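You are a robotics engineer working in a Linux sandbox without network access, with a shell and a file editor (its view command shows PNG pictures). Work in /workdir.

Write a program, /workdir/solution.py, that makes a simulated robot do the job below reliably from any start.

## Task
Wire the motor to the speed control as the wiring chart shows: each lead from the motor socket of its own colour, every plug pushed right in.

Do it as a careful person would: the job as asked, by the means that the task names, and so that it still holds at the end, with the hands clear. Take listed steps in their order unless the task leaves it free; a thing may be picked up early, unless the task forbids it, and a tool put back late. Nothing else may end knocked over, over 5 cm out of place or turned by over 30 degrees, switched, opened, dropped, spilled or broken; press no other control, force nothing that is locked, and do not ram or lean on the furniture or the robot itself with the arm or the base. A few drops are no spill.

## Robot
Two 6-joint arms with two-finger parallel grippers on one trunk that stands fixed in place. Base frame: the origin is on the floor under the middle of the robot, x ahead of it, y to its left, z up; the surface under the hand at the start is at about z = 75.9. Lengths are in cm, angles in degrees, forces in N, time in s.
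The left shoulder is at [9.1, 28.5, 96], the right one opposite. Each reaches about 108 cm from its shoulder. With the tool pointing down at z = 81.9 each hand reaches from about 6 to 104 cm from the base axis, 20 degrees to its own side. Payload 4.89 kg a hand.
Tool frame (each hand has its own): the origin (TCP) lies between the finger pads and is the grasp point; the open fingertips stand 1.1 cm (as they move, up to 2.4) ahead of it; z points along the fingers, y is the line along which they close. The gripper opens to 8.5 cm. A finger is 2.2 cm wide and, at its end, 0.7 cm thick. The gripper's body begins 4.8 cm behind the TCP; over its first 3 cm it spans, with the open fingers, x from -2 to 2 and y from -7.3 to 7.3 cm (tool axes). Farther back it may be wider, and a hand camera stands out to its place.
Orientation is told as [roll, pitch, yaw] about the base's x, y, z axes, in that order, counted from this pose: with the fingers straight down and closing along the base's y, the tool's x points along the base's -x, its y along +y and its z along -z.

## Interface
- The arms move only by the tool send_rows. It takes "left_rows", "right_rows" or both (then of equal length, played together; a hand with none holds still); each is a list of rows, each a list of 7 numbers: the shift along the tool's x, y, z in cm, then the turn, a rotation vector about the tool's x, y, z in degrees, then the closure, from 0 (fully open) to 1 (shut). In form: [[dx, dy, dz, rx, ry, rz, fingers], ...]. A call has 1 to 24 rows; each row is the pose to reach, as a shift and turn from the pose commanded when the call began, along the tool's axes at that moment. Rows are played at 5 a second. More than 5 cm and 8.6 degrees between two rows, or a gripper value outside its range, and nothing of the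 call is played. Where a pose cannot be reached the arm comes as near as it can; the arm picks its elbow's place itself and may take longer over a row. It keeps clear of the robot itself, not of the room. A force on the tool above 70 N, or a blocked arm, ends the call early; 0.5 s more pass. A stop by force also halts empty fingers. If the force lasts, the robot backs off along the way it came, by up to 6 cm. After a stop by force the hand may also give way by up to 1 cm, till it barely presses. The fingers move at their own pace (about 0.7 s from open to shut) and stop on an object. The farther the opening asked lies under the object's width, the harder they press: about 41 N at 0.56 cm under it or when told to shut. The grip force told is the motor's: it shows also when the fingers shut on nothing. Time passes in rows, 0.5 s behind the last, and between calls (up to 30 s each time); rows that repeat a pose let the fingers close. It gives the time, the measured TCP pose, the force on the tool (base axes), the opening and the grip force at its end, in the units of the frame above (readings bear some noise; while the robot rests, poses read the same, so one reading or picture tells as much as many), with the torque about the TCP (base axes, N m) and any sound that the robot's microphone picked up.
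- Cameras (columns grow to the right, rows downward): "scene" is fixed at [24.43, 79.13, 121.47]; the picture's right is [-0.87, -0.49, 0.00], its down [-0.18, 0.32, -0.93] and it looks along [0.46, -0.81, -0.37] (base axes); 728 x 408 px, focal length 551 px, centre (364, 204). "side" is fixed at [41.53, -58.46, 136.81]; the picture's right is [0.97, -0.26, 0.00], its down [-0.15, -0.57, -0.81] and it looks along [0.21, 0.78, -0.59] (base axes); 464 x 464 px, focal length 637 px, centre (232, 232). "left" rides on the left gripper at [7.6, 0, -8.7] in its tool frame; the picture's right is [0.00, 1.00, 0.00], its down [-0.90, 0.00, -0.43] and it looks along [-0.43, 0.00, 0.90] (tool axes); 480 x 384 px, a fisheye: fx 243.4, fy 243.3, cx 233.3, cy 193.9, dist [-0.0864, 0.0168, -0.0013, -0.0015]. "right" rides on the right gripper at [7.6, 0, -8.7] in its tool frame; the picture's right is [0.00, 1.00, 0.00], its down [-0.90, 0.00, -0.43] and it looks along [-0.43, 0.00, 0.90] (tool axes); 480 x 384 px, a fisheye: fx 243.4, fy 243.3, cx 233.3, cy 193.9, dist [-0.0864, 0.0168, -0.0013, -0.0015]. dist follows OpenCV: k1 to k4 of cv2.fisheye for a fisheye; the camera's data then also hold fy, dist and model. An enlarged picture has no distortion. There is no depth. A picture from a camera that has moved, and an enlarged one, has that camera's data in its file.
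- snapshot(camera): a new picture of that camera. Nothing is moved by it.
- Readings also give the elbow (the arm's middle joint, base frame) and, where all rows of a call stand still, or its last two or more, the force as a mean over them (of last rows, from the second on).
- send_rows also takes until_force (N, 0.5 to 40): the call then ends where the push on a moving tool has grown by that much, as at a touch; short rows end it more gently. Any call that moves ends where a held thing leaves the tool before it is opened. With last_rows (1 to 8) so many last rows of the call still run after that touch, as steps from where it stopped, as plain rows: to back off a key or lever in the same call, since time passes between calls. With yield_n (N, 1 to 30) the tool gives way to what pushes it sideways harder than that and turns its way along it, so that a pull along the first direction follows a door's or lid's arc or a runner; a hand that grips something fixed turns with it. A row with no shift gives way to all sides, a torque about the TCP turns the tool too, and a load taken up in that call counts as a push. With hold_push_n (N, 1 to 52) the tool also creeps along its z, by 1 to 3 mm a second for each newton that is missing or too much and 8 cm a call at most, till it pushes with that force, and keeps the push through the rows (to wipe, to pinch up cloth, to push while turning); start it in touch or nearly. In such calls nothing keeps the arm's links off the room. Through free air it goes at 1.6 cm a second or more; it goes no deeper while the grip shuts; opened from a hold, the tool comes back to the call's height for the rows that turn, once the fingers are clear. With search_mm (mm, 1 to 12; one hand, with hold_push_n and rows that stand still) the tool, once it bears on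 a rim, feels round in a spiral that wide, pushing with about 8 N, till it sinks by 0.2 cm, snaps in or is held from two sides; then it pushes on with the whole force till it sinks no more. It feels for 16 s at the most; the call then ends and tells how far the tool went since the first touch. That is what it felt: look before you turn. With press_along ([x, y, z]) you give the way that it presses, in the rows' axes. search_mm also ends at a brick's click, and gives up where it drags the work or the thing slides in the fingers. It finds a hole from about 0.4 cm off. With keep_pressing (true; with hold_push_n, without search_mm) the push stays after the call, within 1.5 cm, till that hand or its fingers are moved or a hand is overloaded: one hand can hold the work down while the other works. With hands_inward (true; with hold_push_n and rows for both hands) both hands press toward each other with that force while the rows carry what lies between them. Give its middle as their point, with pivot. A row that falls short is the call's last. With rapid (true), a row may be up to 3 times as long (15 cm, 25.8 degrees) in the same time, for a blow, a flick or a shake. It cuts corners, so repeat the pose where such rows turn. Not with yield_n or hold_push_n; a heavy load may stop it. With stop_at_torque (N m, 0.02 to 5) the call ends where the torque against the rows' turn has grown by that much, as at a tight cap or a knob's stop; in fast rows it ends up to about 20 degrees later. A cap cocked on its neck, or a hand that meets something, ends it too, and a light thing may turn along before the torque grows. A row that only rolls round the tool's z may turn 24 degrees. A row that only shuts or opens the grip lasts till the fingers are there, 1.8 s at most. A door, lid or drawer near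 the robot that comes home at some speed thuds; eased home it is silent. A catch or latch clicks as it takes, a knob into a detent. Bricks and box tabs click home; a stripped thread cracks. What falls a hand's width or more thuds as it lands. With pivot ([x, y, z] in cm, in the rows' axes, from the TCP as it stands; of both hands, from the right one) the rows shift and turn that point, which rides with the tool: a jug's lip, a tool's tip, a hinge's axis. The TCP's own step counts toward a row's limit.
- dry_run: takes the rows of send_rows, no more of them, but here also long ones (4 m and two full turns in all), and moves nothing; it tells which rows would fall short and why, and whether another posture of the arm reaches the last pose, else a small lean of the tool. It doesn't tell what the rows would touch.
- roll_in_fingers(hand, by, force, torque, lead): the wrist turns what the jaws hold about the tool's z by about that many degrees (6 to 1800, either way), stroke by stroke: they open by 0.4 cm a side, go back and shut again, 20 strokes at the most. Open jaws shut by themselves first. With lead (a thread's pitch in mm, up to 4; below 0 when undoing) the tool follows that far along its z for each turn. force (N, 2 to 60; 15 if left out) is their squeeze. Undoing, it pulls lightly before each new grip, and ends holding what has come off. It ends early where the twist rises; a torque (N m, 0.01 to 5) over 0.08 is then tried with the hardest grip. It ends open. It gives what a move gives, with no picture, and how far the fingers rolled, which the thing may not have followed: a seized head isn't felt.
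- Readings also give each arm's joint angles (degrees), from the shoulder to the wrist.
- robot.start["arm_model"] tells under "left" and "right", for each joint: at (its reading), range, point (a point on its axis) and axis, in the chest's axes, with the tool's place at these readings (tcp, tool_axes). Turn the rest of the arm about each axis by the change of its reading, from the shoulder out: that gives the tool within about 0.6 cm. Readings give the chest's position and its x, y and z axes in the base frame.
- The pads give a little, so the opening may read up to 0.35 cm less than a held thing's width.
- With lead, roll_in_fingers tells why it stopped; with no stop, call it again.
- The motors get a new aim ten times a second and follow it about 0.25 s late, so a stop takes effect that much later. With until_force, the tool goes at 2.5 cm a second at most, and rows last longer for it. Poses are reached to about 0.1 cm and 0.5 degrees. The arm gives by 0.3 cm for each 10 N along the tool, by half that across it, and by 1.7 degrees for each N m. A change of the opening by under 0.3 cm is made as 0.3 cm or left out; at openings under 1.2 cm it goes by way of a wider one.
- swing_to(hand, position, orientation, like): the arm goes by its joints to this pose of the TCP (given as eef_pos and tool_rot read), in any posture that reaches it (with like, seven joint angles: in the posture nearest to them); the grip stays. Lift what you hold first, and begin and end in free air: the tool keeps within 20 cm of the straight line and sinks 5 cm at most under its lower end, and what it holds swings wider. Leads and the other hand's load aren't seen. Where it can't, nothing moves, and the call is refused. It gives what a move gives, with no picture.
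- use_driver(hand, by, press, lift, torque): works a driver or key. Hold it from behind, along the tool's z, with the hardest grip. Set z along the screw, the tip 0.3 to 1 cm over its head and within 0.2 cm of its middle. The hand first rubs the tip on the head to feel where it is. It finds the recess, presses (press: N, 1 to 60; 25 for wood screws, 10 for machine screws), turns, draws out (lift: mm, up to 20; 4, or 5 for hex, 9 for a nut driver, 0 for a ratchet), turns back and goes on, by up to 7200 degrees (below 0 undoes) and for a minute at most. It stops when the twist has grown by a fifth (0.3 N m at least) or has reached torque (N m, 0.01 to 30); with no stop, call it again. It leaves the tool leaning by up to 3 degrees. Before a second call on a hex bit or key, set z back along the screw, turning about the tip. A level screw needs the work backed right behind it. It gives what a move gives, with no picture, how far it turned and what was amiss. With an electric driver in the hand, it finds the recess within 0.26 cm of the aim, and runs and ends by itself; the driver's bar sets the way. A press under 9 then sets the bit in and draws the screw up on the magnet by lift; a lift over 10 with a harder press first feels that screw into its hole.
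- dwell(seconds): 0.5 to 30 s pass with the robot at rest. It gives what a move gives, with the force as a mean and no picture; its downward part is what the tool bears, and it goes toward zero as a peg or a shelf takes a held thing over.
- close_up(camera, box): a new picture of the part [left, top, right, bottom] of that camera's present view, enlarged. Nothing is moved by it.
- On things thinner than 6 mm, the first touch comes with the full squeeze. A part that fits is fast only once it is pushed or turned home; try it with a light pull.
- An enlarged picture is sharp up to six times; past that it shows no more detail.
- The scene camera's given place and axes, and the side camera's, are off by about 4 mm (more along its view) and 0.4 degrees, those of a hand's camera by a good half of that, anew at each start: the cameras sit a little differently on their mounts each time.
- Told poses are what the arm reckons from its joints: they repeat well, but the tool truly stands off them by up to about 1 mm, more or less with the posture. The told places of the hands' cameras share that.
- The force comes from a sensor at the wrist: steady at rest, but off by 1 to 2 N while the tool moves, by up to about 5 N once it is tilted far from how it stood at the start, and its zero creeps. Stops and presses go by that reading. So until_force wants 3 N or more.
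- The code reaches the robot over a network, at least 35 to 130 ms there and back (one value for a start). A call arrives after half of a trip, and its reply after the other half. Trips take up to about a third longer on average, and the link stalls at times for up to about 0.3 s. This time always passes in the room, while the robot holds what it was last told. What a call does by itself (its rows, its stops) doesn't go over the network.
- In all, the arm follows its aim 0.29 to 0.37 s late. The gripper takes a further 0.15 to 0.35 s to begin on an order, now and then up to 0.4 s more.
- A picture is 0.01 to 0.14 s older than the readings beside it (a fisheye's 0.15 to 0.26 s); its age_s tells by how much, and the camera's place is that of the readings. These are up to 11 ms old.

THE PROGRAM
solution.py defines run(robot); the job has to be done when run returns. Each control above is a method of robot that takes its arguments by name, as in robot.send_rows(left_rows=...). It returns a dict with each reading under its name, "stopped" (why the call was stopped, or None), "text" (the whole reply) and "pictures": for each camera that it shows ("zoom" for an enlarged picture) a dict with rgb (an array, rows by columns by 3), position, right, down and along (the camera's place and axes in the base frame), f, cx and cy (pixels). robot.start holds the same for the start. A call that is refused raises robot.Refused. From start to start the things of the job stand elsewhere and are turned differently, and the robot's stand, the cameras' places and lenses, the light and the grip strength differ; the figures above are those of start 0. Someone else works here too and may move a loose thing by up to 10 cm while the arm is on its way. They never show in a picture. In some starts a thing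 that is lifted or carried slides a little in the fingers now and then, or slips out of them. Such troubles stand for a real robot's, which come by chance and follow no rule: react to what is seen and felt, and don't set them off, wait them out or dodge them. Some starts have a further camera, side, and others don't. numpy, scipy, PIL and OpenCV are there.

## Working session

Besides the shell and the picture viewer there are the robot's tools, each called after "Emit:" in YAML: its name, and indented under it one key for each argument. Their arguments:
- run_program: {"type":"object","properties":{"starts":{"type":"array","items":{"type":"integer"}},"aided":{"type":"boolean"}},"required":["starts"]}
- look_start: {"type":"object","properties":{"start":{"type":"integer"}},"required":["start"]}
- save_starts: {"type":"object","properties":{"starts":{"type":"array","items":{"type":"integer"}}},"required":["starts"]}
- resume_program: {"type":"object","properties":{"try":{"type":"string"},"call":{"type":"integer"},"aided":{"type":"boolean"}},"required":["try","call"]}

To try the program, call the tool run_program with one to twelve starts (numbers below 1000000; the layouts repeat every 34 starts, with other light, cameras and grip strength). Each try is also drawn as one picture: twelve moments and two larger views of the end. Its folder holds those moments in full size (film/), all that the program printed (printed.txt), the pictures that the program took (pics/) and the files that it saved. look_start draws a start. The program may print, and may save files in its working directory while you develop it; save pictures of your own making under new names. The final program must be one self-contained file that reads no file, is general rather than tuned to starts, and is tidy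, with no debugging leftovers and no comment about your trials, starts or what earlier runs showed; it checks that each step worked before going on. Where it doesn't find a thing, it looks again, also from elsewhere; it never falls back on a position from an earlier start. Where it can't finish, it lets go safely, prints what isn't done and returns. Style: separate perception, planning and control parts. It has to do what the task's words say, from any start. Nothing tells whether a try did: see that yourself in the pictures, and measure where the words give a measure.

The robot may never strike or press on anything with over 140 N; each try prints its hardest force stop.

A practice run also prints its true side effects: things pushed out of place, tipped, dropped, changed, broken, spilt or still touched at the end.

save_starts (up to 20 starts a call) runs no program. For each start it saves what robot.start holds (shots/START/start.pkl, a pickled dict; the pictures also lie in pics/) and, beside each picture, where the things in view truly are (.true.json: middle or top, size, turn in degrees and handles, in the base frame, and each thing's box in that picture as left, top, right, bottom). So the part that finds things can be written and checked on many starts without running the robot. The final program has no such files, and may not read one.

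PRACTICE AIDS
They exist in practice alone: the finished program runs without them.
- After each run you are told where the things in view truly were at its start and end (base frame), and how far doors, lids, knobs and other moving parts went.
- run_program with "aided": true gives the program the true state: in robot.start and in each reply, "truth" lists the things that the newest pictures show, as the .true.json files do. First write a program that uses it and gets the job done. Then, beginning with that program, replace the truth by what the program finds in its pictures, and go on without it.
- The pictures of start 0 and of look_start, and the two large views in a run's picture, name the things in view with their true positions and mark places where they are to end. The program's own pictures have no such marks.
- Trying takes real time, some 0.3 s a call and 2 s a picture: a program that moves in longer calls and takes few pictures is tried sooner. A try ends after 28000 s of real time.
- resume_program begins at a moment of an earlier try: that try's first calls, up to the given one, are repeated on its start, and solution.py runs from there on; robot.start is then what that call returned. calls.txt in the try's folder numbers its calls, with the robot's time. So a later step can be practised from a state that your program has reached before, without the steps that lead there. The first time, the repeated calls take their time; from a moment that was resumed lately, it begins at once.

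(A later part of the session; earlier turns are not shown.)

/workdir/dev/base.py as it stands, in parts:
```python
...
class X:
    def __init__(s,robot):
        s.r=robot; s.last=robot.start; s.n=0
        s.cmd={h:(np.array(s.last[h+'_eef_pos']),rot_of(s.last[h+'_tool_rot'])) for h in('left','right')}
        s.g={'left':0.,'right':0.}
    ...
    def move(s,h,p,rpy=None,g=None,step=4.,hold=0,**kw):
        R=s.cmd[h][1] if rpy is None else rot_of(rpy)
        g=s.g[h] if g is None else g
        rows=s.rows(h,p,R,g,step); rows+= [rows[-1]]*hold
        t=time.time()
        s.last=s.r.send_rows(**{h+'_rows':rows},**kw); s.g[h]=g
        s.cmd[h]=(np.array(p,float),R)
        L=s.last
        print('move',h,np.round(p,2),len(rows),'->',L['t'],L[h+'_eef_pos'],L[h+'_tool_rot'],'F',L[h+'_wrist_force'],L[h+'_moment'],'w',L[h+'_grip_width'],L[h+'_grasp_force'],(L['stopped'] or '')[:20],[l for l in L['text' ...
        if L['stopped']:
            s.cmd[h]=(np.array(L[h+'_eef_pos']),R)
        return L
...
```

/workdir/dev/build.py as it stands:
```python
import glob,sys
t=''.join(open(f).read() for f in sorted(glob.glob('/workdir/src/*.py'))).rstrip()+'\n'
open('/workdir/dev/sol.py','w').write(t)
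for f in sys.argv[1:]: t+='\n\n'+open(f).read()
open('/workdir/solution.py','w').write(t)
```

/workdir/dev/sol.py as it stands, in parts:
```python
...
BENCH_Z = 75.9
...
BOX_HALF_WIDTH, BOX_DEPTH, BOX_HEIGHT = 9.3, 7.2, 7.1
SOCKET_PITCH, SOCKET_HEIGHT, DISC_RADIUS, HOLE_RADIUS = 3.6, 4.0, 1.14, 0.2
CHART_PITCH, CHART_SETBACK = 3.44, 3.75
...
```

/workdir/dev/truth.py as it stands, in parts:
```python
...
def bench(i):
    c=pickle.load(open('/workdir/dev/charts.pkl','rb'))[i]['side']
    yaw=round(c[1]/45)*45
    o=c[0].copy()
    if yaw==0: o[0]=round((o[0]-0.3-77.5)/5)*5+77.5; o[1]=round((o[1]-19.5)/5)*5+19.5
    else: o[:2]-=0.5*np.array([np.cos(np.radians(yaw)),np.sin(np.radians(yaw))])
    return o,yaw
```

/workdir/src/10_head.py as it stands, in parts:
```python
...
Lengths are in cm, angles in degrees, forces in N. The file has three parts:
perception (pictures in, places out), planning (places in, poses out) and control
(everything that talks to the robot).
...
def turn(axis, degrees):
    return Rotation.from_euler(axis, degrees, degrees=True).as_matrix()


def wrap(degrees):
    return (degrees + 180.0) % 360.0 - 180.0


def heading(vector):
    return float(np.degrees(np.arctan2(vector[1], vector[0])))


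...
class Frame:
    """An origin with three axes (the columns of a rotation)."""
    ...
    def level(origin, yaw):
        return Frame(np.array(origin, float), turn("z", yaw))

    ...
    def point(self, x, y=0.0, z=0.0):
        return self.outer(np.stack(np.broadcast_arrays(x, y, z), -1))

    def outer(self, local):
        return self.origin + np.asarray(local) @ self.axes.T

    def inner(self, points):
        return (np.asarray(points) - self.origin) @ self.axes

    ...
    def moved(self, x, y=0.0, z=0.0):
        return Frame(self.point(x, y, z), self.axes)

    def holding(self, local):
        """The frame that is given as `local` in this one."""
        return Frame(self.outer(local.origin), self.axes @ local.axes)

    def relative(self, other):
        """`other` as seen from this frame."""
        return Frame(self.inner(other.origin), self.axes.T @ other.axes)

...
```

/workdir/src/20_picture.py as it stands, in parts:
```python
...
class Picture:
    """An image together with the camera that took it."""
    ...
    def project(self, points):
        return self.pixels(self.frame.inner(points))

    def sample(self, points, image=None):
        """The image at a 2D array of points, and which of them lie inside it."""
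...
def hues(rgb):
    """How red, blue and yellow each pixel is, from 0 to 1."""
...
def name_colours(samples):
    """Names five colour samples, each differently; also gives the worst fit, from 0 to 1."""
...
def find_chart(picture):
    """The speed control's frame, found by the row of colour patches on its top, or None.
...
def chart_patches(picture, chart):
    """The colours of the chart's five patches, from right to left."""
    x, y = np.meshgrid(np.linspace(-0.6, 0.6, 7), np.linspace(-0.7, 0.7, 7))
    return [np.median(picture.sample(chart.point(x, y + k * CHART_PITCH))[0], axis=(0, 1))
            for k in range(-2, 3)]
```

View /workdir/v/a.png

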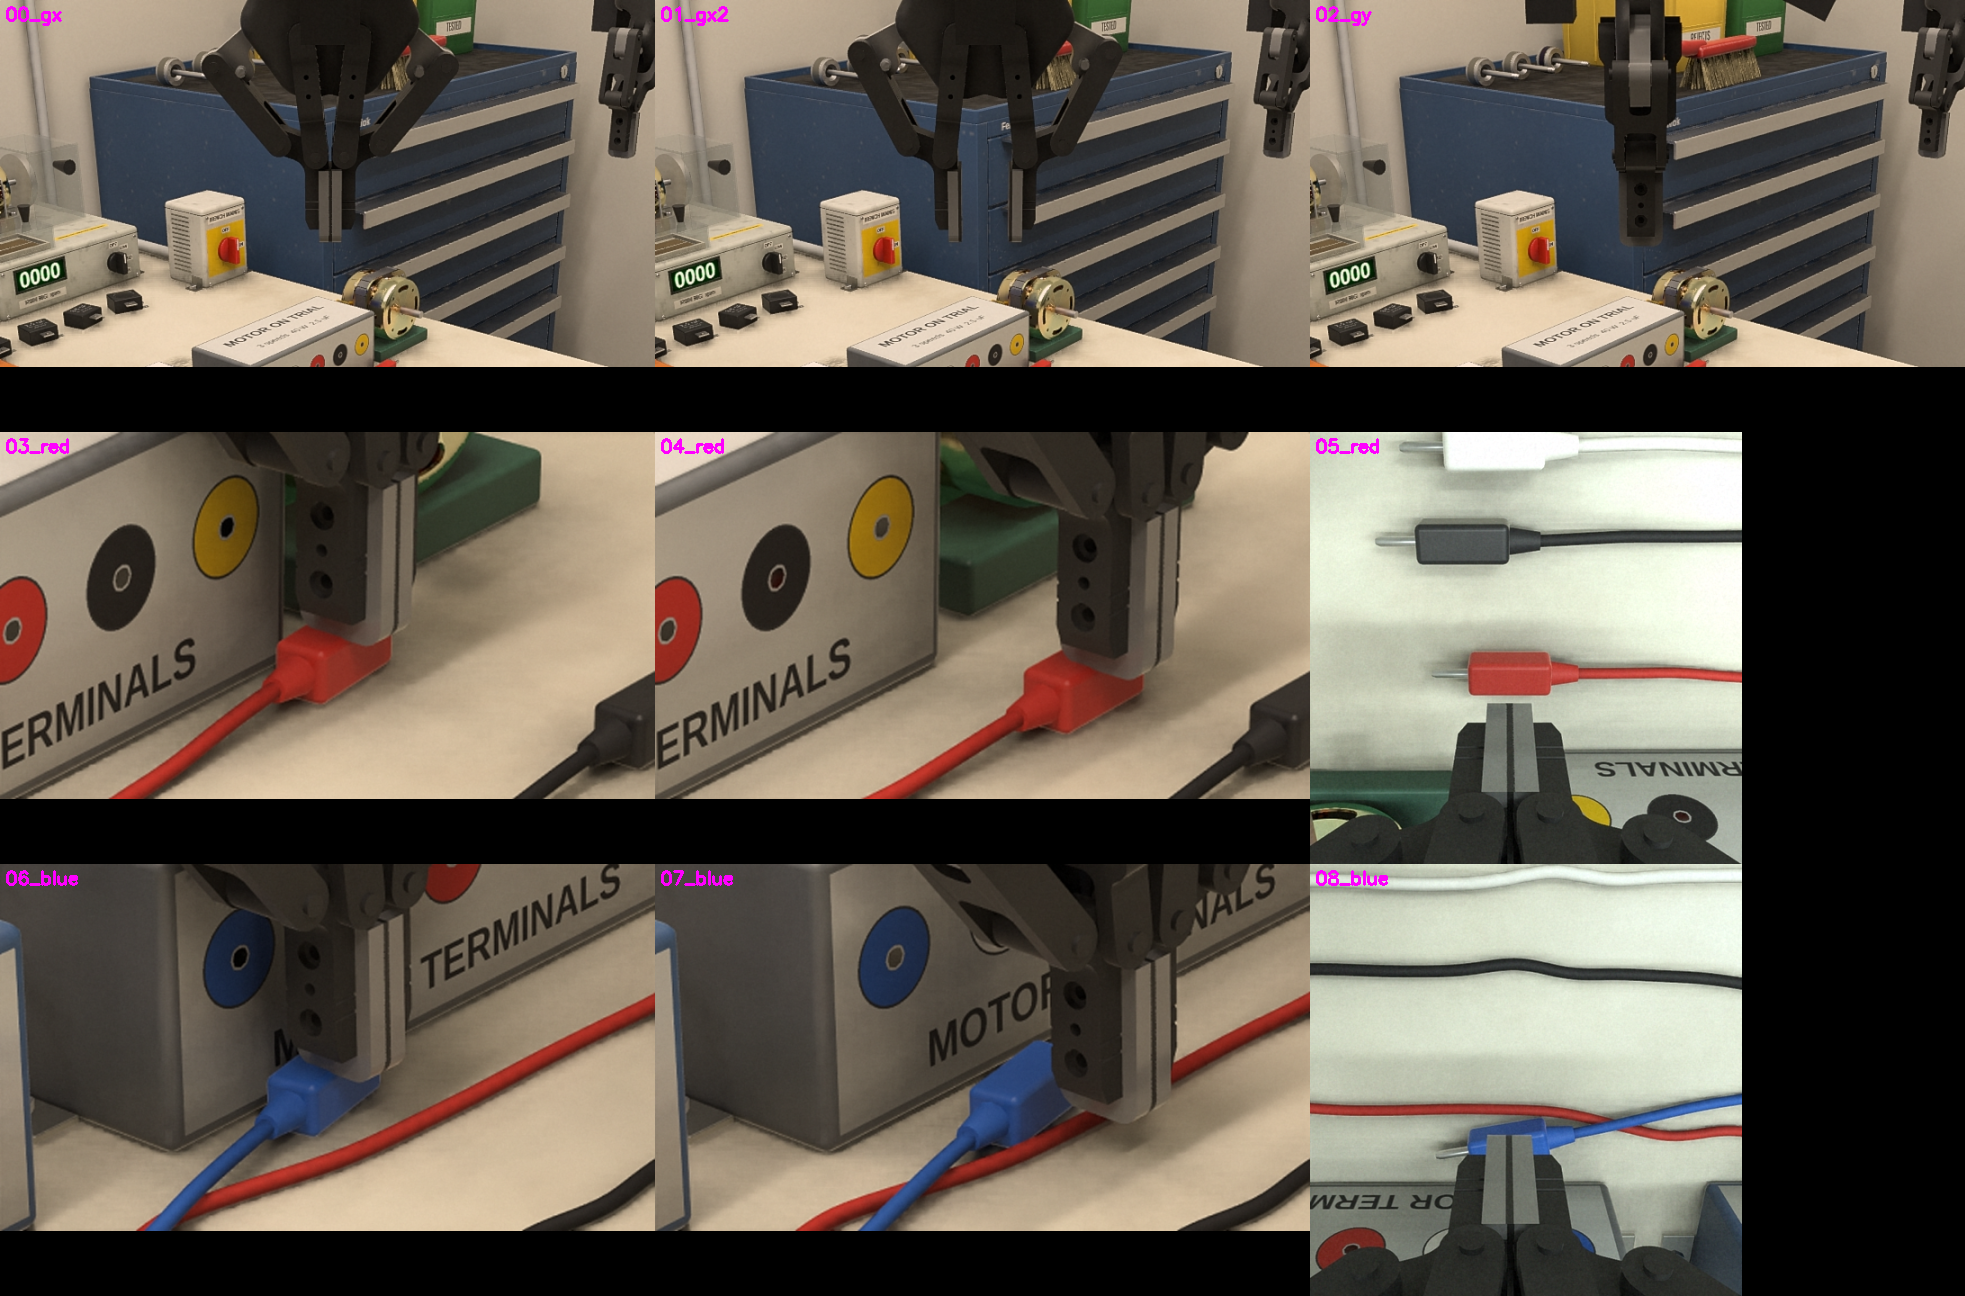

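```bash
cd /workdir
cat > src/30_boxes.py <<'E'
def find_motor_box(picture, control):
    """The motor's terminal box, which stands in line with the speed control, or None."""
    step = 0.2
    y, z = np.meshgrid(np.arange(-50, 50, step), np.arange(2.4, 5.7, step))
    face, inside = picture.sample(control.point(0, y, z))
    face = cv2.blur(face, (6, 6))
    strength = {colour: value * inside for colour, value in hues(face).items()}
    stride = round(SOCKET_PITCH / step)
    row = lambda image: np.stack([np.roll(image, -k * stride, 1) for k in range(-2, 3)])
    score = sum(row(value).max(0) for value in strength.values())
    score -= 0.5 * np.maximum(row(sum(strength.values())).sum(0) - 3, 0)
    score[:, np.abs(y[0]) < 2 * BOX_HALF_WIDTH] = 0
    discs = row(face)
    fits = np.zeros_like(score)
    for i, j in zip(*np.nonzero(score > 2.0)):
        fits[i, j] = score[i, j] * name_colours(discs[:, i, j])[1]
    fits = cv2.blur(fits, (5, 5))
    if fits.max() < 0.8:
        return None
    return control.moved(0, y.flat[fits.argmax()])


def socket_points(box):
    return box.point(0, SOCKET_PITCH * np.arange(-2, 3), SOCKET_HEIGHT)


def ring_response(face, radius, step):
    """For each place of a flattened face: how much it brightens outward on a circle around it."""
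    grey = cv2.GaussianBlur(np.log(face.mean(-1) + 20), (0, 0), 0.05 / step)
    dy, dx = np.gradient(grey, step)
    damp = 1 / (np.hypot(dx, dy) + 0.4)
    half = int(radius / step) + 4
    v, u = np.mgrid[-half:half + 1, -half:half + 1] * step
    distance = np.maximum(np.hypot(u, v), 1e-6)
    ring = np.exp(-0.5 * ((distance - radius) / 0.04) ** 2)
    ring /= ring.sum() * distance
    return cv2.filter2D(dx * damp, -1, ring * u) + cv2.filter2D(dy * damp, -1, ring * v)


def peak(score):
    """The row and column of a score's maximum, to a fraction of a cell, and the maximum."""
    index = np.array(np.unravel_index(score.argmax(), score.shape))
    place = index.astype(float)
    for axis, unit in enumerate(np.eye(score.ndim, dtype=int)):
        if 0 < index[axis] < score.shape[axis] - 1:
            low, top, high = (score[tuple(index + k * unit)] for k in (-1, 0, 1))
            place[axis] += 0.5 * (high - low) / max(2 * top - low - high, 1e-9)
    return place, float(score.max())


def find_sockets(picture, box, leeway):
    """Where the five sockets appear (pixels) and how clearly, given the box to within `leeway`."""
    step = 0.04
    y, z = np.meshgrid(np.arange(-275, 276) * step, SOCKET_HEIGHT + np.arange(-90, 91) * step)
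    face, inside = picture.sample(box.point(0, y, z))
    response = (ring_response(face, DISC_RADIUS, step)
                + 0.4 * ring_response(face, HOLE_RADIUS, step)) * inside
    stride, far, near = round(SOCKET_PITCH / step), round(leeway / step), round(0.35 / step)
    tolerant = ndimage.maximum_filter(response, near)
    total = sum(np.roll(tolerant, k * stride, 1) for k in range(-2, 3))
    total = cv2.blur(total, (near, near))[90 - far:91 + far, 275 - far:276 + far]
    row, column = np.round(peak(total)[0]).astype(int) + [90 - far, 275 - far]
    pixels, clarity = [], []
    for k in range(-2, 3):
        top, left = row - near, column + k * stride - near
        (i, j), value = peak(response[top:top + 2 * near + 1, left:left + 2 * near + 1])
        pixels.append(picture.project(box.point(0, y[0, 0] + (left + j) * step, z[0, 0] + (top + i) * step)))
        clarity.append(value)
    return np.array(pixels), np.array(clarity)


@dataclass
class Sighting:
    """The sockets of one box in one picture of a hand's camera."""
    box: str
    picture: Picture
    told: Frame
    pixels: np.ndarray
    clear: np.ndarray


def remounted(camera, error):
    """The camera's frame, corrected by a shift and a small turn in its own axes."""
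    return camera.holding(Frame(error[:3], Rotation.from_rotvec(error[3:], degrees=True).as_matrix()))


def fit_survey(sightings, guesses):
    """The boxes' frames and the camera's mounting error that explain the sightings, and the misfit."""
    names = sorted({s.box for s in sightings})

    def unpack(values):
        boxes = {name: Frame.level([x, y, BENCH_Z + values[6]], yaw)
                 for name, (x, y, yaw) in zip(names, values[7:].reshape(-1, 3))}
        return boxes, values[:6]

    def misses(values):
        boxes, error = unpack(values)
        return np.concatenate([
            ((s.picture.pixels(remounted(s.told, error).inner(socket_points(boxes[s.box]))) - s.pixels)
             / s.picture.focal)[s.clear].ravel() for s in sightings])

    spread = np.array([0.25, 0.25, 0.3, 0.25, 0.25, 0.25, 0.08])
    start = np.concatenate([np.zeros(7)] + [[*guesses[n].origin[:2], guesses[n].yaw] for n in names])
    values = least_squares(lambda v: np.concatenate([misses(v) / 0.001, v[:7] / spread]), start,
                           loss="soft_l1", f_scale=2.0).x
    return *unpack(values), float(np.sqrt(np.mean(misses(values) ** 2)))


def socket_colours(picture, box):
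    """The colours of a box's five sockets from right to left, and how sure that is."""
    angle, radius = np.meshgrid(np.linspace(0, 2 * np.pi, 24), [0.55, 0.7, 0.85])
    return name_colours([np.median(picture.sample(box.point(
        0, k * SOCKET_PITCH + radius * np.cos(angle), SOCKET_HEIGHT + radius * np.sin(angle)))[0], axis=(0, 1))
        for k in range(-2, 3)])


def lettering(picture, points):
    """A printed word, cut to its outline and scaled to a standard size."""
    grey = cv2.GaussianBlur(picture.sample(points)[0].mean(-1), (0, 0), 1.0)
    ink = np.maximum(1 - grey / np.percentile(grey, 85, axis=1, keepdims=True), 0)
    labels, _ = ndimage.label(ink > 0.45 * ink.max())
    middle = labels[labels.shape[0] * 2 // 5:labels.shape[0] * 3 // 5]
    rows, columns = np.nonzero(np.isin(labels, middle[middle > 0]) if middle.any() else labels >= 0)
    word = cv2.resize(ink[rows.min():rows.max() + 1, columns.min():columns.max() + 1], (48, 14),
                      interpolation=cv2.INTER_AREA)
    word = cv2.GaussianBlur(word, (0, 0), 1.0)
    word -= word.mean()
    return word.ravel() / max(np.linalg.norm(word), 1e-6)


def read_chart(picture, control):
    """The lead colour for each of the speed control's sockets from right to left, and how sure.

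    Each colour patch has a terminal's name printed under it, which is matched with
    the names printed over the sockets.
    """
    colours, sureness = name_colours(chart_patches(picture, control.moved(CHART_SETBACK, 0, BOX_HEIGHT)))
    across, up = np.meshgrid(np.arange(1.6, -1.6, -0.04), np.arange(0.62, -0.62, -0.04))
    on_chart = [lettering(picture, control.point(0.85 + up, k * CHART_PITCH + across, BOX_HEIGHT))
                for k in range(-2, 3)]
    on_face = [lettering(picture, control.point(0, k * SOCKET_PITCH + across, 5.92 + up))
               for k in range(-2, 3)]
    likeness = np.array(on_face) @ np.array(on_chart).T
    sockets, patches = linear_sum_assignment(-likeness)
    return [colours[p] for p in patches], min(sureness, float(likeness[sockets, patches].min()))


E
cat > src/50_reach.py <<'E'
# ======================================================================================
# Planning
# ======================================================================================
# A hand's frame lies at the TCP with x forward (away from the camera), y left and z up
# when the fingers point down, so it is level with a plug that it holds.

TOOL_IN_HAND = np.diag([-1.0, 1.0, -1.0])
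CAMERA_BEHIND, CAMERA_ABOVE = 7.6, 8.7
FINGER_REACH, FINGER_HALF_WIDTH, FULL_OPENING = 2.4, 1.1, 8.53


class Reach:
    """Which hand poses an arm can take with its elbow up."""

    def __init__(self, model, chest):
        points, axes = np.array(model["point"]), np.array(model["axis"])
        self.shoulder = chest.outer(points[0])
        self.span = sum(np.linalg.norm(np.cross(points[i + 1] - points[i], axes[1]))
                        for i in (2, 3))
        self.wrist_link = (points[6] - points[5]) @ axes[5]
        wrist = points[5] + self.wrist_link * axes[5]
        self.wrist_link = abs(self.wrist_link)
        self.hand_link = np.linalg.norm(wrist - model["tcp"])
        self.offset = (wrist - points[0]) @ axes[1]

    def _arm_plane(self, hand):
        wrist = hand.point(0, 0, self.hand_link) - self.shoulder
        radius = max(np.hypot(*wrist[:2]), abs(self.offset) + 1e-3)
        return wrist, turn("z", heading(wrist) - np.degrees(np.arcsin(self.offset / radius)))

    def margin(self, hand):
        """By how much the pose stays clear of the stretched and of the folded arm."""
        wrist, plane = self._arm_plane(hand)
        link = np.cross(plane[:, 1], hand.axes[:, 2])
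        joint = (wrist - self.wrist_link * link / np.linalg.norm(link)) @ plane
        distance = np.hypot(joint[0], joint[2])
        return min(self.span - 1.5 - distance, distance - 17.0, joint[0] - 2.0)

    def twist(self, hand):
        """The angle of the last joint, which has about half a turn each way."""
        return wrap(hand.yaw - heading(self._arm_plane(hand)[1][:, 0]))

    def allows(self, hand):
        return self.margin(hand) > 0 and abs(self.twist(hand)) < 170


def camera_over(point, height, yaw):
    """The hand pose that puts its camera straight over a point of the bench."""
    return Frame.level([*point[:2], BENCH_Z + height], yaw).moved(CAMERA_BEHIND, 0, -CAMERA_ABOVE)


def survey_poses(box):
    """Three views of a box's face from different sides; together they show the camera's offset."""
    return [Frame.level(box.point(-13.5 - 0.07 * abs(yaw), -0.17 * yaw, 23.0), box.yaw + yaw)
            .moved(CAMERA_BEHIND, 0, -CAMERA_ABOVE) for yaw in (0, -35, 35)]


E
cat > src/70_arm.py <<'E'
# ======================================================================================
# Control
# ======================================================================================

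class Arm:
    """One arm with its gripper and camera."""

    def __init__(self, robot, side):
        self.robot, self.side, self.reading = robot, side, robot.start
        chest = Frame(np.array(robot.start["chest position"]), np.array(robot.start["chest axes"]).T)
        self.reach = Reach(robot.start["arm_model"][side], chest)
        self.lens = Picture(robot.start["pictures"][side])
        self.mount = self.pose.relative(self.lens.frame)
        self.mount_error = np.zeros(6)
        self.closure = 1 - min(self.opening / FULL_OPENING, 1.0)
        self.boxes = {}

    @property
    def pose(self):
        return Frame(np.array(self.reading[self.side + "_eef_pos"]),
                     turn("xyz", self.reading[self.side + "_tool_rot"]))

    @property
    def force(self):
        return np.array(self.reading[self.side + "_wrist_force"])

    @property
    def opening(self):
        return self.reading[self.side + "_grip_width"]

    def heard(self, sound):
        return any(line.startswith("heard") and sound in line for line in self.reading["text"].splitlines())

    def _steps(self, start, goal, step):
        """Poses from start to goal; the wrist turns the way that its range allows."""
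        yaw = wrap(goal.yaw - start.yaw)
        twist = self.reach.twist(goal) - self.reach.twist(start)
        yaw += 360 * round((twist - yaw) / 360)
        lean = turn("z", -start.yaw) @ start.axes
        change = Rotation.from_matrix(lean.T @ turn("z", -goal.yaw) @ goal.axes).as_rotvec()
        angle = abs(yaw) + np.degrees(np.linalg.norm(change))
        count = int(max(np.linalg.norm(goal.origin - start.origin) / step, angle / 7.5)) + 1
        return [Frame(start.origin + t * (goal.origin - start.origin),
                      turn("z", start.yaw + t * yaw) @ lean @ Rotation.from_rotvec(t * change).as_matrix())
                for t in np.arange(1, count + 1) / count]

    def _path(self, goals, step):
        path = [self.pose]
        for goal in goals:
            path += self._steps(path[-1], goal, step)
        return path

    def _rows(self, start, poses):
        local = [start.relative(pose) for pose in poses]
        return {self.side + "_rows": [
            [*(TOOL_IN_HAND @ p.origin).tolist(),
             *(TOOL_IN_HAND @ Rotation.from_matrix(p.axes).as_rotvec(degrees=True)).tolist(),
             float(self.closure)] for p in local]}

    def move(self, *goals, step=3.5, settle=0, **options):
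        """Goes through the poses, `step` cm a row; tells whether nothing stopped it."""
        path = self._path(goals, step)
        path += [path[-1]] * settle
        for first in range(0, len(path) - 1, 22):
            self.reading = self.robot.send_rows(**self._rows(path[first], path[first + 1:first + 23]), **options)
            if self.reading["stopped"]:
                return False
        return True

    def go(self, *goals, **options):
        """Like move, through free air; tells whether the hand got there."""
        return self.move(*goals, **options) and self.is_at(goals[-1])

    def is_at(self, goal):
        miss = self.pose.relative(goal)
        return np.linalg.norm(miss.origin) < 0.5 and Rotation.from_matrix(miss.axes).magnitude() < 0.04

    def open_to(self, opening):
        """Sets the opening that the fingers take with the next move."""
        self.closure = 1 - opening / FULL_OPENING

    def grip(self, opening):
        self.open_to(opening)
        self.move(self.pose, settle=2)

    def look(self, points):
        """An enlarged picture that shows these points, with the camera's corrected place."""
        local = self.pose.holding(self.mount).inner(np.reshape(points, (-1, 3)))
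        slopes = np.clip(local[:, :2] / np.maximum(local[:, 2:], 1.0), -1.3, 1.3)
        low, high = slopes.min(0), slopes.max(0)
        corners = self.lens.pixels(np.array([[x, y, 1.0] for x in (low[0], high[0]) for y in (low[1], high[1])]))
        size = self.lens.rgb.shape[1::-1]
        top_left = np.clip(corners.min(0), 0, np.subtract(size, 40))
        bottom_right = np.clip(corners.max(0), top_left + 40, size)
        box = [int(round(v)) for v in (*top_left, *bottom_right)]
        picture = Picture(self.robot.close_up(camera=self.side, box=box)["pictures"]["zoom"])
        picture.told = picture.frame
        picture.frame = remounted(picture.told, self.mount_error)
        return picture


E
cat > dev/log.py <<'E'
import pickle as _pk, sys as _sys, time as _time
_N=[0]
_look=Arm.look
def _look2(self,points):
    p=_look(self,points); tag=_sys._getframe(1).f_code.co_name
    d=dict(rgb=p.rgb.astype(np.uint8),origin=p.frame.origin,axes=p.frame.axes,told=(p.told.origin,p.told.axes),focal=p.focal,centre=p.centre,hand=(self.pose.origin,self.pose.axes),side=self.side,
           boxes={k:(b.origin,b.axes) for k,b in self.boxes.items()},points=np.array(points),note=dict(getattr(self,'note',{})),t=self.reading.get('t'),opening=self.opening)
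    _pk.dump(d,open('%03d_%s.pkl'%(_N[0],tag),'wb')); _N[0]+=1
    return p
Arm.look=_look2
E
cat > dev/collect1.py <<'E'
def corners(f,xs,ys,zs): return f.outer(list(itertools.product(xs,ys,zs)))
def run(robot):
    arms={s:Arm(robot,s) for s in ('left','right')}
    S=robot.start['pictures']
    cand=[find_chart(Picture(S[c])) for c in ('side','scene') if c in S]
    control=[c for c in cand if c is not None][0]
    best=lambda box: max(arms.values(),key=lambda a:min(a.reach.margin(box.moved(-2,y,6)) for y in(-8,8)))
    a=best(control); o=[x for x in arms.values() if x is not a][0]
    b=best(control.moved(0,-23))
    if b is a: print('park',o.go(Frame.level([38,38 if o.side=='left' else -38,106],0)))
    a.open_to(8.5)
    print(a.go(camera_over(control.point(-19,-3),36,control.yaw),settle=2))
    p=a.look(corners(control,[-10,8],[-32,26],[0,7]))
    c2=find_chart(p); print('chart',control.origin,control.yaw,c2 and (c2.origin,c2.yaw)); control=c2 or control
    motor=find_motor_box(p,control); print('motor',motor and control.inner(motor.origin))
    motor=motor or control.moved(0,-23)
    guess={'control':control,'motor':motor}; sight={'left':[],'right':[]}
    for name,arm in (('control',a),('motor',b)):
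        for pose in survey_poses(guess[name]):
            ok=arm.go(pose,settle=2)
            p=arm.look(corners(guess[name],[0,5.5],[-10,10],[2,7]))
            px,cl=find_sockets(p,guess[name],1.5); print(name,ok,np.round(cl,2))
            sight[arm.side].append(Sighting(name,p,p.told,px,cl>0.3))
        arm.boxes,arm.mount_error,mis=fit_survey(sight[arm.side],guess)
        print(arm.side,{k:(np.round(v.origin,2),round(v.yaw,2)) for k,v in arm.boxes.items()},np.round(arm.mount_error,2),mis)
        box=arm.boxes[name]; s=1 if name=='control' else -1
        print(arm.go(camera_over(box.point(-14,s*11),33,box.yaw),settle=2))
        arm.note={'kind':'over'}
        arm.look(corners(box,[-21,3],[s*11-23,s*11+23],[0]))
        T=robot.snapshot(camera='side')['truth']; T=T['things'] if isinstance(T,dict) else T
        T=[t for t in T if 'plug' in t['name'] and (control.inner(t['centre'])[1]>-11)==(s>0)]
        T.sort(key=lambda t:-control.inner(t['centre'])[0])
        for t in T:
            if t['name'][0]=='y' and s>0 or t['name'][0]=='r' and s<0: continue
            pose=camera_over(t['centre'],22,box.yaw+s*90)
            if not arm.reach.allows(pose): print('no reach',t['name'],arm.reach.margin(pose)); continue
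            arm.open_to(2.4); ok=arm.go(pose,settle=2)
            if not ok: print('short',t['name'],arm.reach.margin(pose),arm.reading['text'][-300:])
            arm.note={'kind':'top','colour':t['name'].split()[0],'centre':t['centre']}
            arm.look(corners(Frame.level(t['centre'],box.yaw),[-6.5,6.5],[-6.5,6.5],[0]))
        arm.note={}; arm.open_to(8.5)
        arm.go(camera_over(box.point(-14,s*11),33,box.yaw))
E
python3 dev/build.py dev/log.py dev/collect1.py
```

```text
(no output)
```

Emit:
run_program:
  starts: [0,4]
  aided: true

```text
start 0: the program ran to its end; ended at 50 s after 38 calls; force stops 0; side effects: none; picture: runs/009_start0/film.png
truly, at the start (base frame, cm): yellow patch lead middle [61.5, 8.6, 76.2]; yellow plug middle [62.1, 29.1, 76.5], turned 67.0 degrees; yellow plug middle [60.8, -11.9, 76.5], turned -87.0 degrees; white patch lead middle [66.6, 13.9, 76.2]; white plug middle [68.1, 34.3, 76.5], turned 70.0 degrees; white plug middle [65.0, -6.6, 76.5], turned -98.0 degrees; black patch lead middle [68.3, 6.1, 76.2]; black plug middle [68.9, 26.6, 76.5], turned 77.0 degrees; black plug middle [67.5, -14.4, 76.5], turned -89.0 degrees; blue patch lead middle [72.0, 18.3, 76.2]; blue plug middle [73.7, 38.8, 76.5], turned 130.0 degrees; blue plug middle [69.8, -2.0, 76.5], turned -123.0 degrees; red patch lead middle [73.0, 5.2, 76.2]; red plug middle [74.8, 25.6, 76.5], turned 102.0 degrees; red plug middle [72.0, -15.3, 76.5], turned -102.0 degrees
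truly, at the end (base frame, cm): yellow patch lead middle [61.5, 8.6, 76.2]; yellow plug middle [62.1, 29.1, 76.5], turned 67.0 degrees; yellow plug middle [60.8, -11.9, 76.5], turned -87.0 degrees; white patch lead middle [66.6, 13.9, 76.2]; white plug middle [68.1, 34.3, 76.5], turned 70.0 degrees; white plug middle [65.0, -6.6, 76.5], turned -98.0 degrees; black patch lead middle [68.3, 6.1, 76.2]; black plug middle [68.9, 26.6, 76.5], turned 77.0 degrees; black plug middle [67.5, -14.4, 76.5], turned -89.0 degrees; blue patch lead middle [72.0, 18.3, 76.2]; blue plug middle [73.7, 38.8, 76.5], turned 130.0 degrees; blue plug middle [69.8, -2.0, 76.5], turned -123.0 degrees; red patch lead middle [73.0, 5.2, 76.2]; red plug middle [74.8, 25.6, 76.5], turned 102.0 degrees; red plug middle [72.0, -15.3, 76.5], turned -102.0 degrees; meter switch middle [96.6, 19.0, 78.2], turned to 0.0 degrees (shut 0.0, open 90.0)
truly, parts that move: meter switch turns from 0 (shut) to 90 (open) degrees: 0 at the start, 0 to 0 on the way, 0 at the end
True
chart [78.07650559 19.13114312 75.9       ] -0.7982000676690575 (array([78.19866912, 23.05601887, 75.9       ]), -0.2975876891750886)
motor [ 6.30562092e-16 -2.70000000e+01  0.00000000e+00]
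control True [0.53 0.58 0.58 0.55 0.11]
control True [0.71 0.7  0.66 0.62 0.3 ]
control True [0.64 0.66 0.71 0.68 0.08]
left {'control': (array([77.49, 23.13, 75.89]), -0.0)} [ 0.06 -0.01 -0.24  0.01 -0.03 -0.09] 0.0002692705637152444
True
motor True [0.39 1.02 0.43 0.26 0.13]
motor True [0.36 1.13 0.82 0.26 0.74]
motor True [0.33 1.01 0.4  0.24 0.13]
right {'motor': (array([77.4 , -3.55, 75.92]), -0.31)} [-0.4   0.13  0.4   0.18 -0.05  0.09] 0.0012529337755124259
True

start 4: the program ran to its end; ended at 53 s after 39 calls; force stops 0; side effects: none; picture: runs/009_start4/film.png
truly, at the start (base frame, cm): yellow patch lead middle [37.2, -50.0, 76.3]; yellow plug middle [48.6, -33.2, 76.5], turned 51.0 degrees; yellow plug middle [25.6, -66.7, 76.5], turned -61.0 degrees; white patch lead middle [49.6, -39.2, 76.2]; white plug middle [64.4, -25.0, 76.5], turned -61.0 degrees; white plug middle [34.1, -52.5, 76.6], turned -145.0 degrees; black patch lead middle [41.4, -42.6, 76.2]; black plug middle [57.1, -29.6, 76.5], turned 27.0 degrees; black plug middle [26.1, -56.1, 76.5], turned -146.0 degrees; blue patch lead middle [50.3, -43.8, 76.2]; blue plug middle [64.6, -29.1, 76.5], turned 73.0 degrees; blue plug middle [36.0, -58.5, 76.5], turned -149.0 degrees; red patch lead middle [49.1, -51.6, 76.2]; red plug middle [63.8, -37.2, 76.5], turned 10.0 degrees; red plug middle [34.5, -65.9, 76.5], turned -170.0 degrees
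truly, at the end (base frame, cm): yellow patch lead middle [37.2, -50.0, 76.3]; yellow plug middle [48.6, -33.2, 76.5], turned 51.0 degrees; yellow plug middle [25.6, -66.7, 76.5], turned -61.0 degrees; white patch lead middle [49.6, -39.2, 76.2]; white plug middle [64.4, -25.0, 76.5], turned -61.0 degrees; white plug middle [34.1, -52.5, 76.6], turned -145.0 degrees; black patch lead middle [41.4, -42.6, 76.2]; black plug middle [57.1, -29.6, 76.5], turned 27.0 degrees; black plug middle [26.1, -56.1, 76.5], turned -146.0 degrees; blue patch lead middle [50.3, -43.8, 76.2]; blue plug middle [64.6, -29.1, 76.5], turned 73.0 degrees; blue plug middle [36.0, -58.5, 76.5], turned -149.0 degrees; red patch lead middle [49.1, -51.6, 76.2]; red plug middle [63.8, -37.2, 76.5], turned 10.0 degrees; red plug middle [34.5, -65.9, 76.5], turned -170.0 degrees; red mains switch middle [53.2, -94.9, 80.4], turned to 0.0 degrees (shut 0.0, open 90.0)
truly, parts that move: meter switch turns from 0 (shut) to 90 (open) degrees: 0 at the start, 0 to 0 on the way, 0 at the end; red mains switch turns from 0 (shut) to 90 (open) degrees: 0 at the start, 0 to 0 on the way, 0 at the end
park True
True
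chart [ 61.90451088 -41.89037083  75.9       ] -45.03054145740209 (array([ 62.18723846, -41.60946068,  75.9       ]), -45.00000000000001)
motor [-3.91350062e-15 -2.40000000e+01  0.00000000e+00]
control True [0.33 0.38 0.29 0.43 0.32]
control True [0.41 0.4  0.26 0.37 0.35]
control True [0.49 0.38 0.34 0.35 0.42]
right {'control': (array([ 61.19, -39.26,  75.91]), -35.95)} [-0.14 -1.85 -0.1   2.25 -0.04 -7.61] 0.008663824839558281
True
motor True [0.22 0.37 0.27 0.05 0.04]
motor True [0.43 0.35 0.36 0.25 0.25]
motor True [0.44 0.28 0.27 0.23 0.04]
right {'control': (array([ 61.13, -39.22,  75.91]), -35.76), 'motor': (array([ 44.32, -57.34,  75.91]), -42.96)} [ 0.04 -2.21 -0.15  1.67 -0.58 -7.73] 0.013933602500375392
True
```

```bash
cd /workdir; ls runs; ls -l --time-style=full-iso runs/*/000_run.pkl runs/0{09,10}*/printed.txt
```

```text
003_start0
004_start0
005_start0
006_start0
007_start0
008_start1
009_start0
009_start4
-rw-r--r-- 1 agent agent 692327 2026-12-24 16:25:09.822624040 +0000 runs/009_start0/000_run.pkl
-rw-r--r-- 1 agent agent    669 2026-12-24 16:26:10.290500006 +0000 runs/009_start0/printed.txt
-rw-r--r-- 1 agent agent 692328 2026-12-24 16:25:11.850311729 +0000 runs/009_start4/000_run.pkl
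-rw-r--r-- 1 agent agent    745 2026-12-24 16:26:11.699524822 +0000 runs/009_start4/printed.txtls: cannot access 'runs/010*/printed.txt': No such file or directory
```

```bash
cd /workdir && ls -la . src dev runs && wc -l src/*.py
```

```text
.:
total 68
drwxr-xr-x  9 agent agent  4096 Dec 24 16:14 .
drwxr-xr-x 22 root  root   4096 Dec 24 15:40 ..
drwxr-xr-x  2 agent agent  4096 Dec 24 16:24 dev
drwxr-xr-x  2 agent agent  4096 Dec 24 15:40 pics
drwxr-xr-x 10 agent agent  4096 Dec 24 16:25 runs
drwxr-xr-x 26 agent agent  4096 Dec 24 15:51 shots
-rw-r--r--  1 agent agent 25451 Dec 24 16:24 solution.py
drwxr-xr-x  2 agent agent  4096 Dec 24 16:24 src
drwxr-xr-x  3 agent agent  4096 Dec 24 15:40 start0
drwxr-xr-x  2 agent agent  4096 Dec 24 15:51 v

dev:
total 72
drwxr-xr-x 2 agent agent  4096 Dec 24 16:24 .
drwxr-xr-x 9 agent agent  4096 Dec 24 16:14 ..
-rw-r--r-- 1 agent agent  1826 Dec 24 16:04 base.py
-rw-r--r-- 1 agent agent   235 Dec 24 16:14 build.py
-rw-r--r-- 1 agent agent  5632 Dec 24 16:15 charts.pkl
-rw-r--r-- 1 agent agent  2777 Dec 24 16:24 collect1.py
-rw-r--r-- 1 agent agent  1264 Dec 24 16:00 geo.py
-rw-r--r-- 1 agent agent   621 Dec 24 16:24 log.py
-rw-r--r-- 1 agent agent   566 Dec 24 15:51 mont.py
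-rw-r--r-- 1 agent agent   607 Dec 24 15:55 show.py
-rw-r--r-- 1 agent agent 22049 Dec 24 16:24 sol.py
-rw-r--r-- 1 agent agent   529 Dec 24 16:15 truth.py

runs:
total 40
drwxr-xr-x 10 agent agent 4096 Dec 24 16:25 .
drwxr-xr-x  9 agent agent 4096 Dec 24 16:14 ..
drwxr-xr-x  4 agent agent 4096 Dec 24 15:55 003_start0
drwxr-xr-x  4 agent agent 4096 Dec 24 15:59 004_start0
drwxr-xr-x  4 agent agent 4096 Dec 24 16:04 005_start0
drwxr-xr-x  4 agent agent 4096 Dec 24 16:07 006_start0
drwxr-xr-x  4 agent agent 4096 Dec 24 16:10 007_start0
drwxr-xr-x  4 agent agent 4096 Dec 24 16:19 008_start1
drwxr-xr-x  4 agent agent 4096 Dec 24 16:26 009_start0
drwxr-xr-x  4 agent agent 4096 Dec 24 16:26 009_start4

src:
total 40
drwxr-xr-x 2 agent agent 4096 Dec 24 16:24 .
drwxr-xr-x 9 agent agent 4096 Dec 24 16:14 ..
-rw-r--r-- 1 agent agent 2626 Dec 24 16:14 10_head.py
-rw-r--r-- 1 agent agent 5168 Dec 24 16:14 20_picture.py
-rw-r--r-- 1 agent agent 7055 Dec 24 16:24 30_boxes.py
-rw-r--r-- 1 agent agent 2611 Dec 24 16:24 50_reach.py
-rw-r--r-- 1 agent agent 4591 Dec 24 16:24 70_arm.py
   87 src/10_head.py
  106 src/20_picture.py
  147 src/30_boxes.py
   57 src/50_reach.py
  101 src/70_arm.py
  498 total
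```

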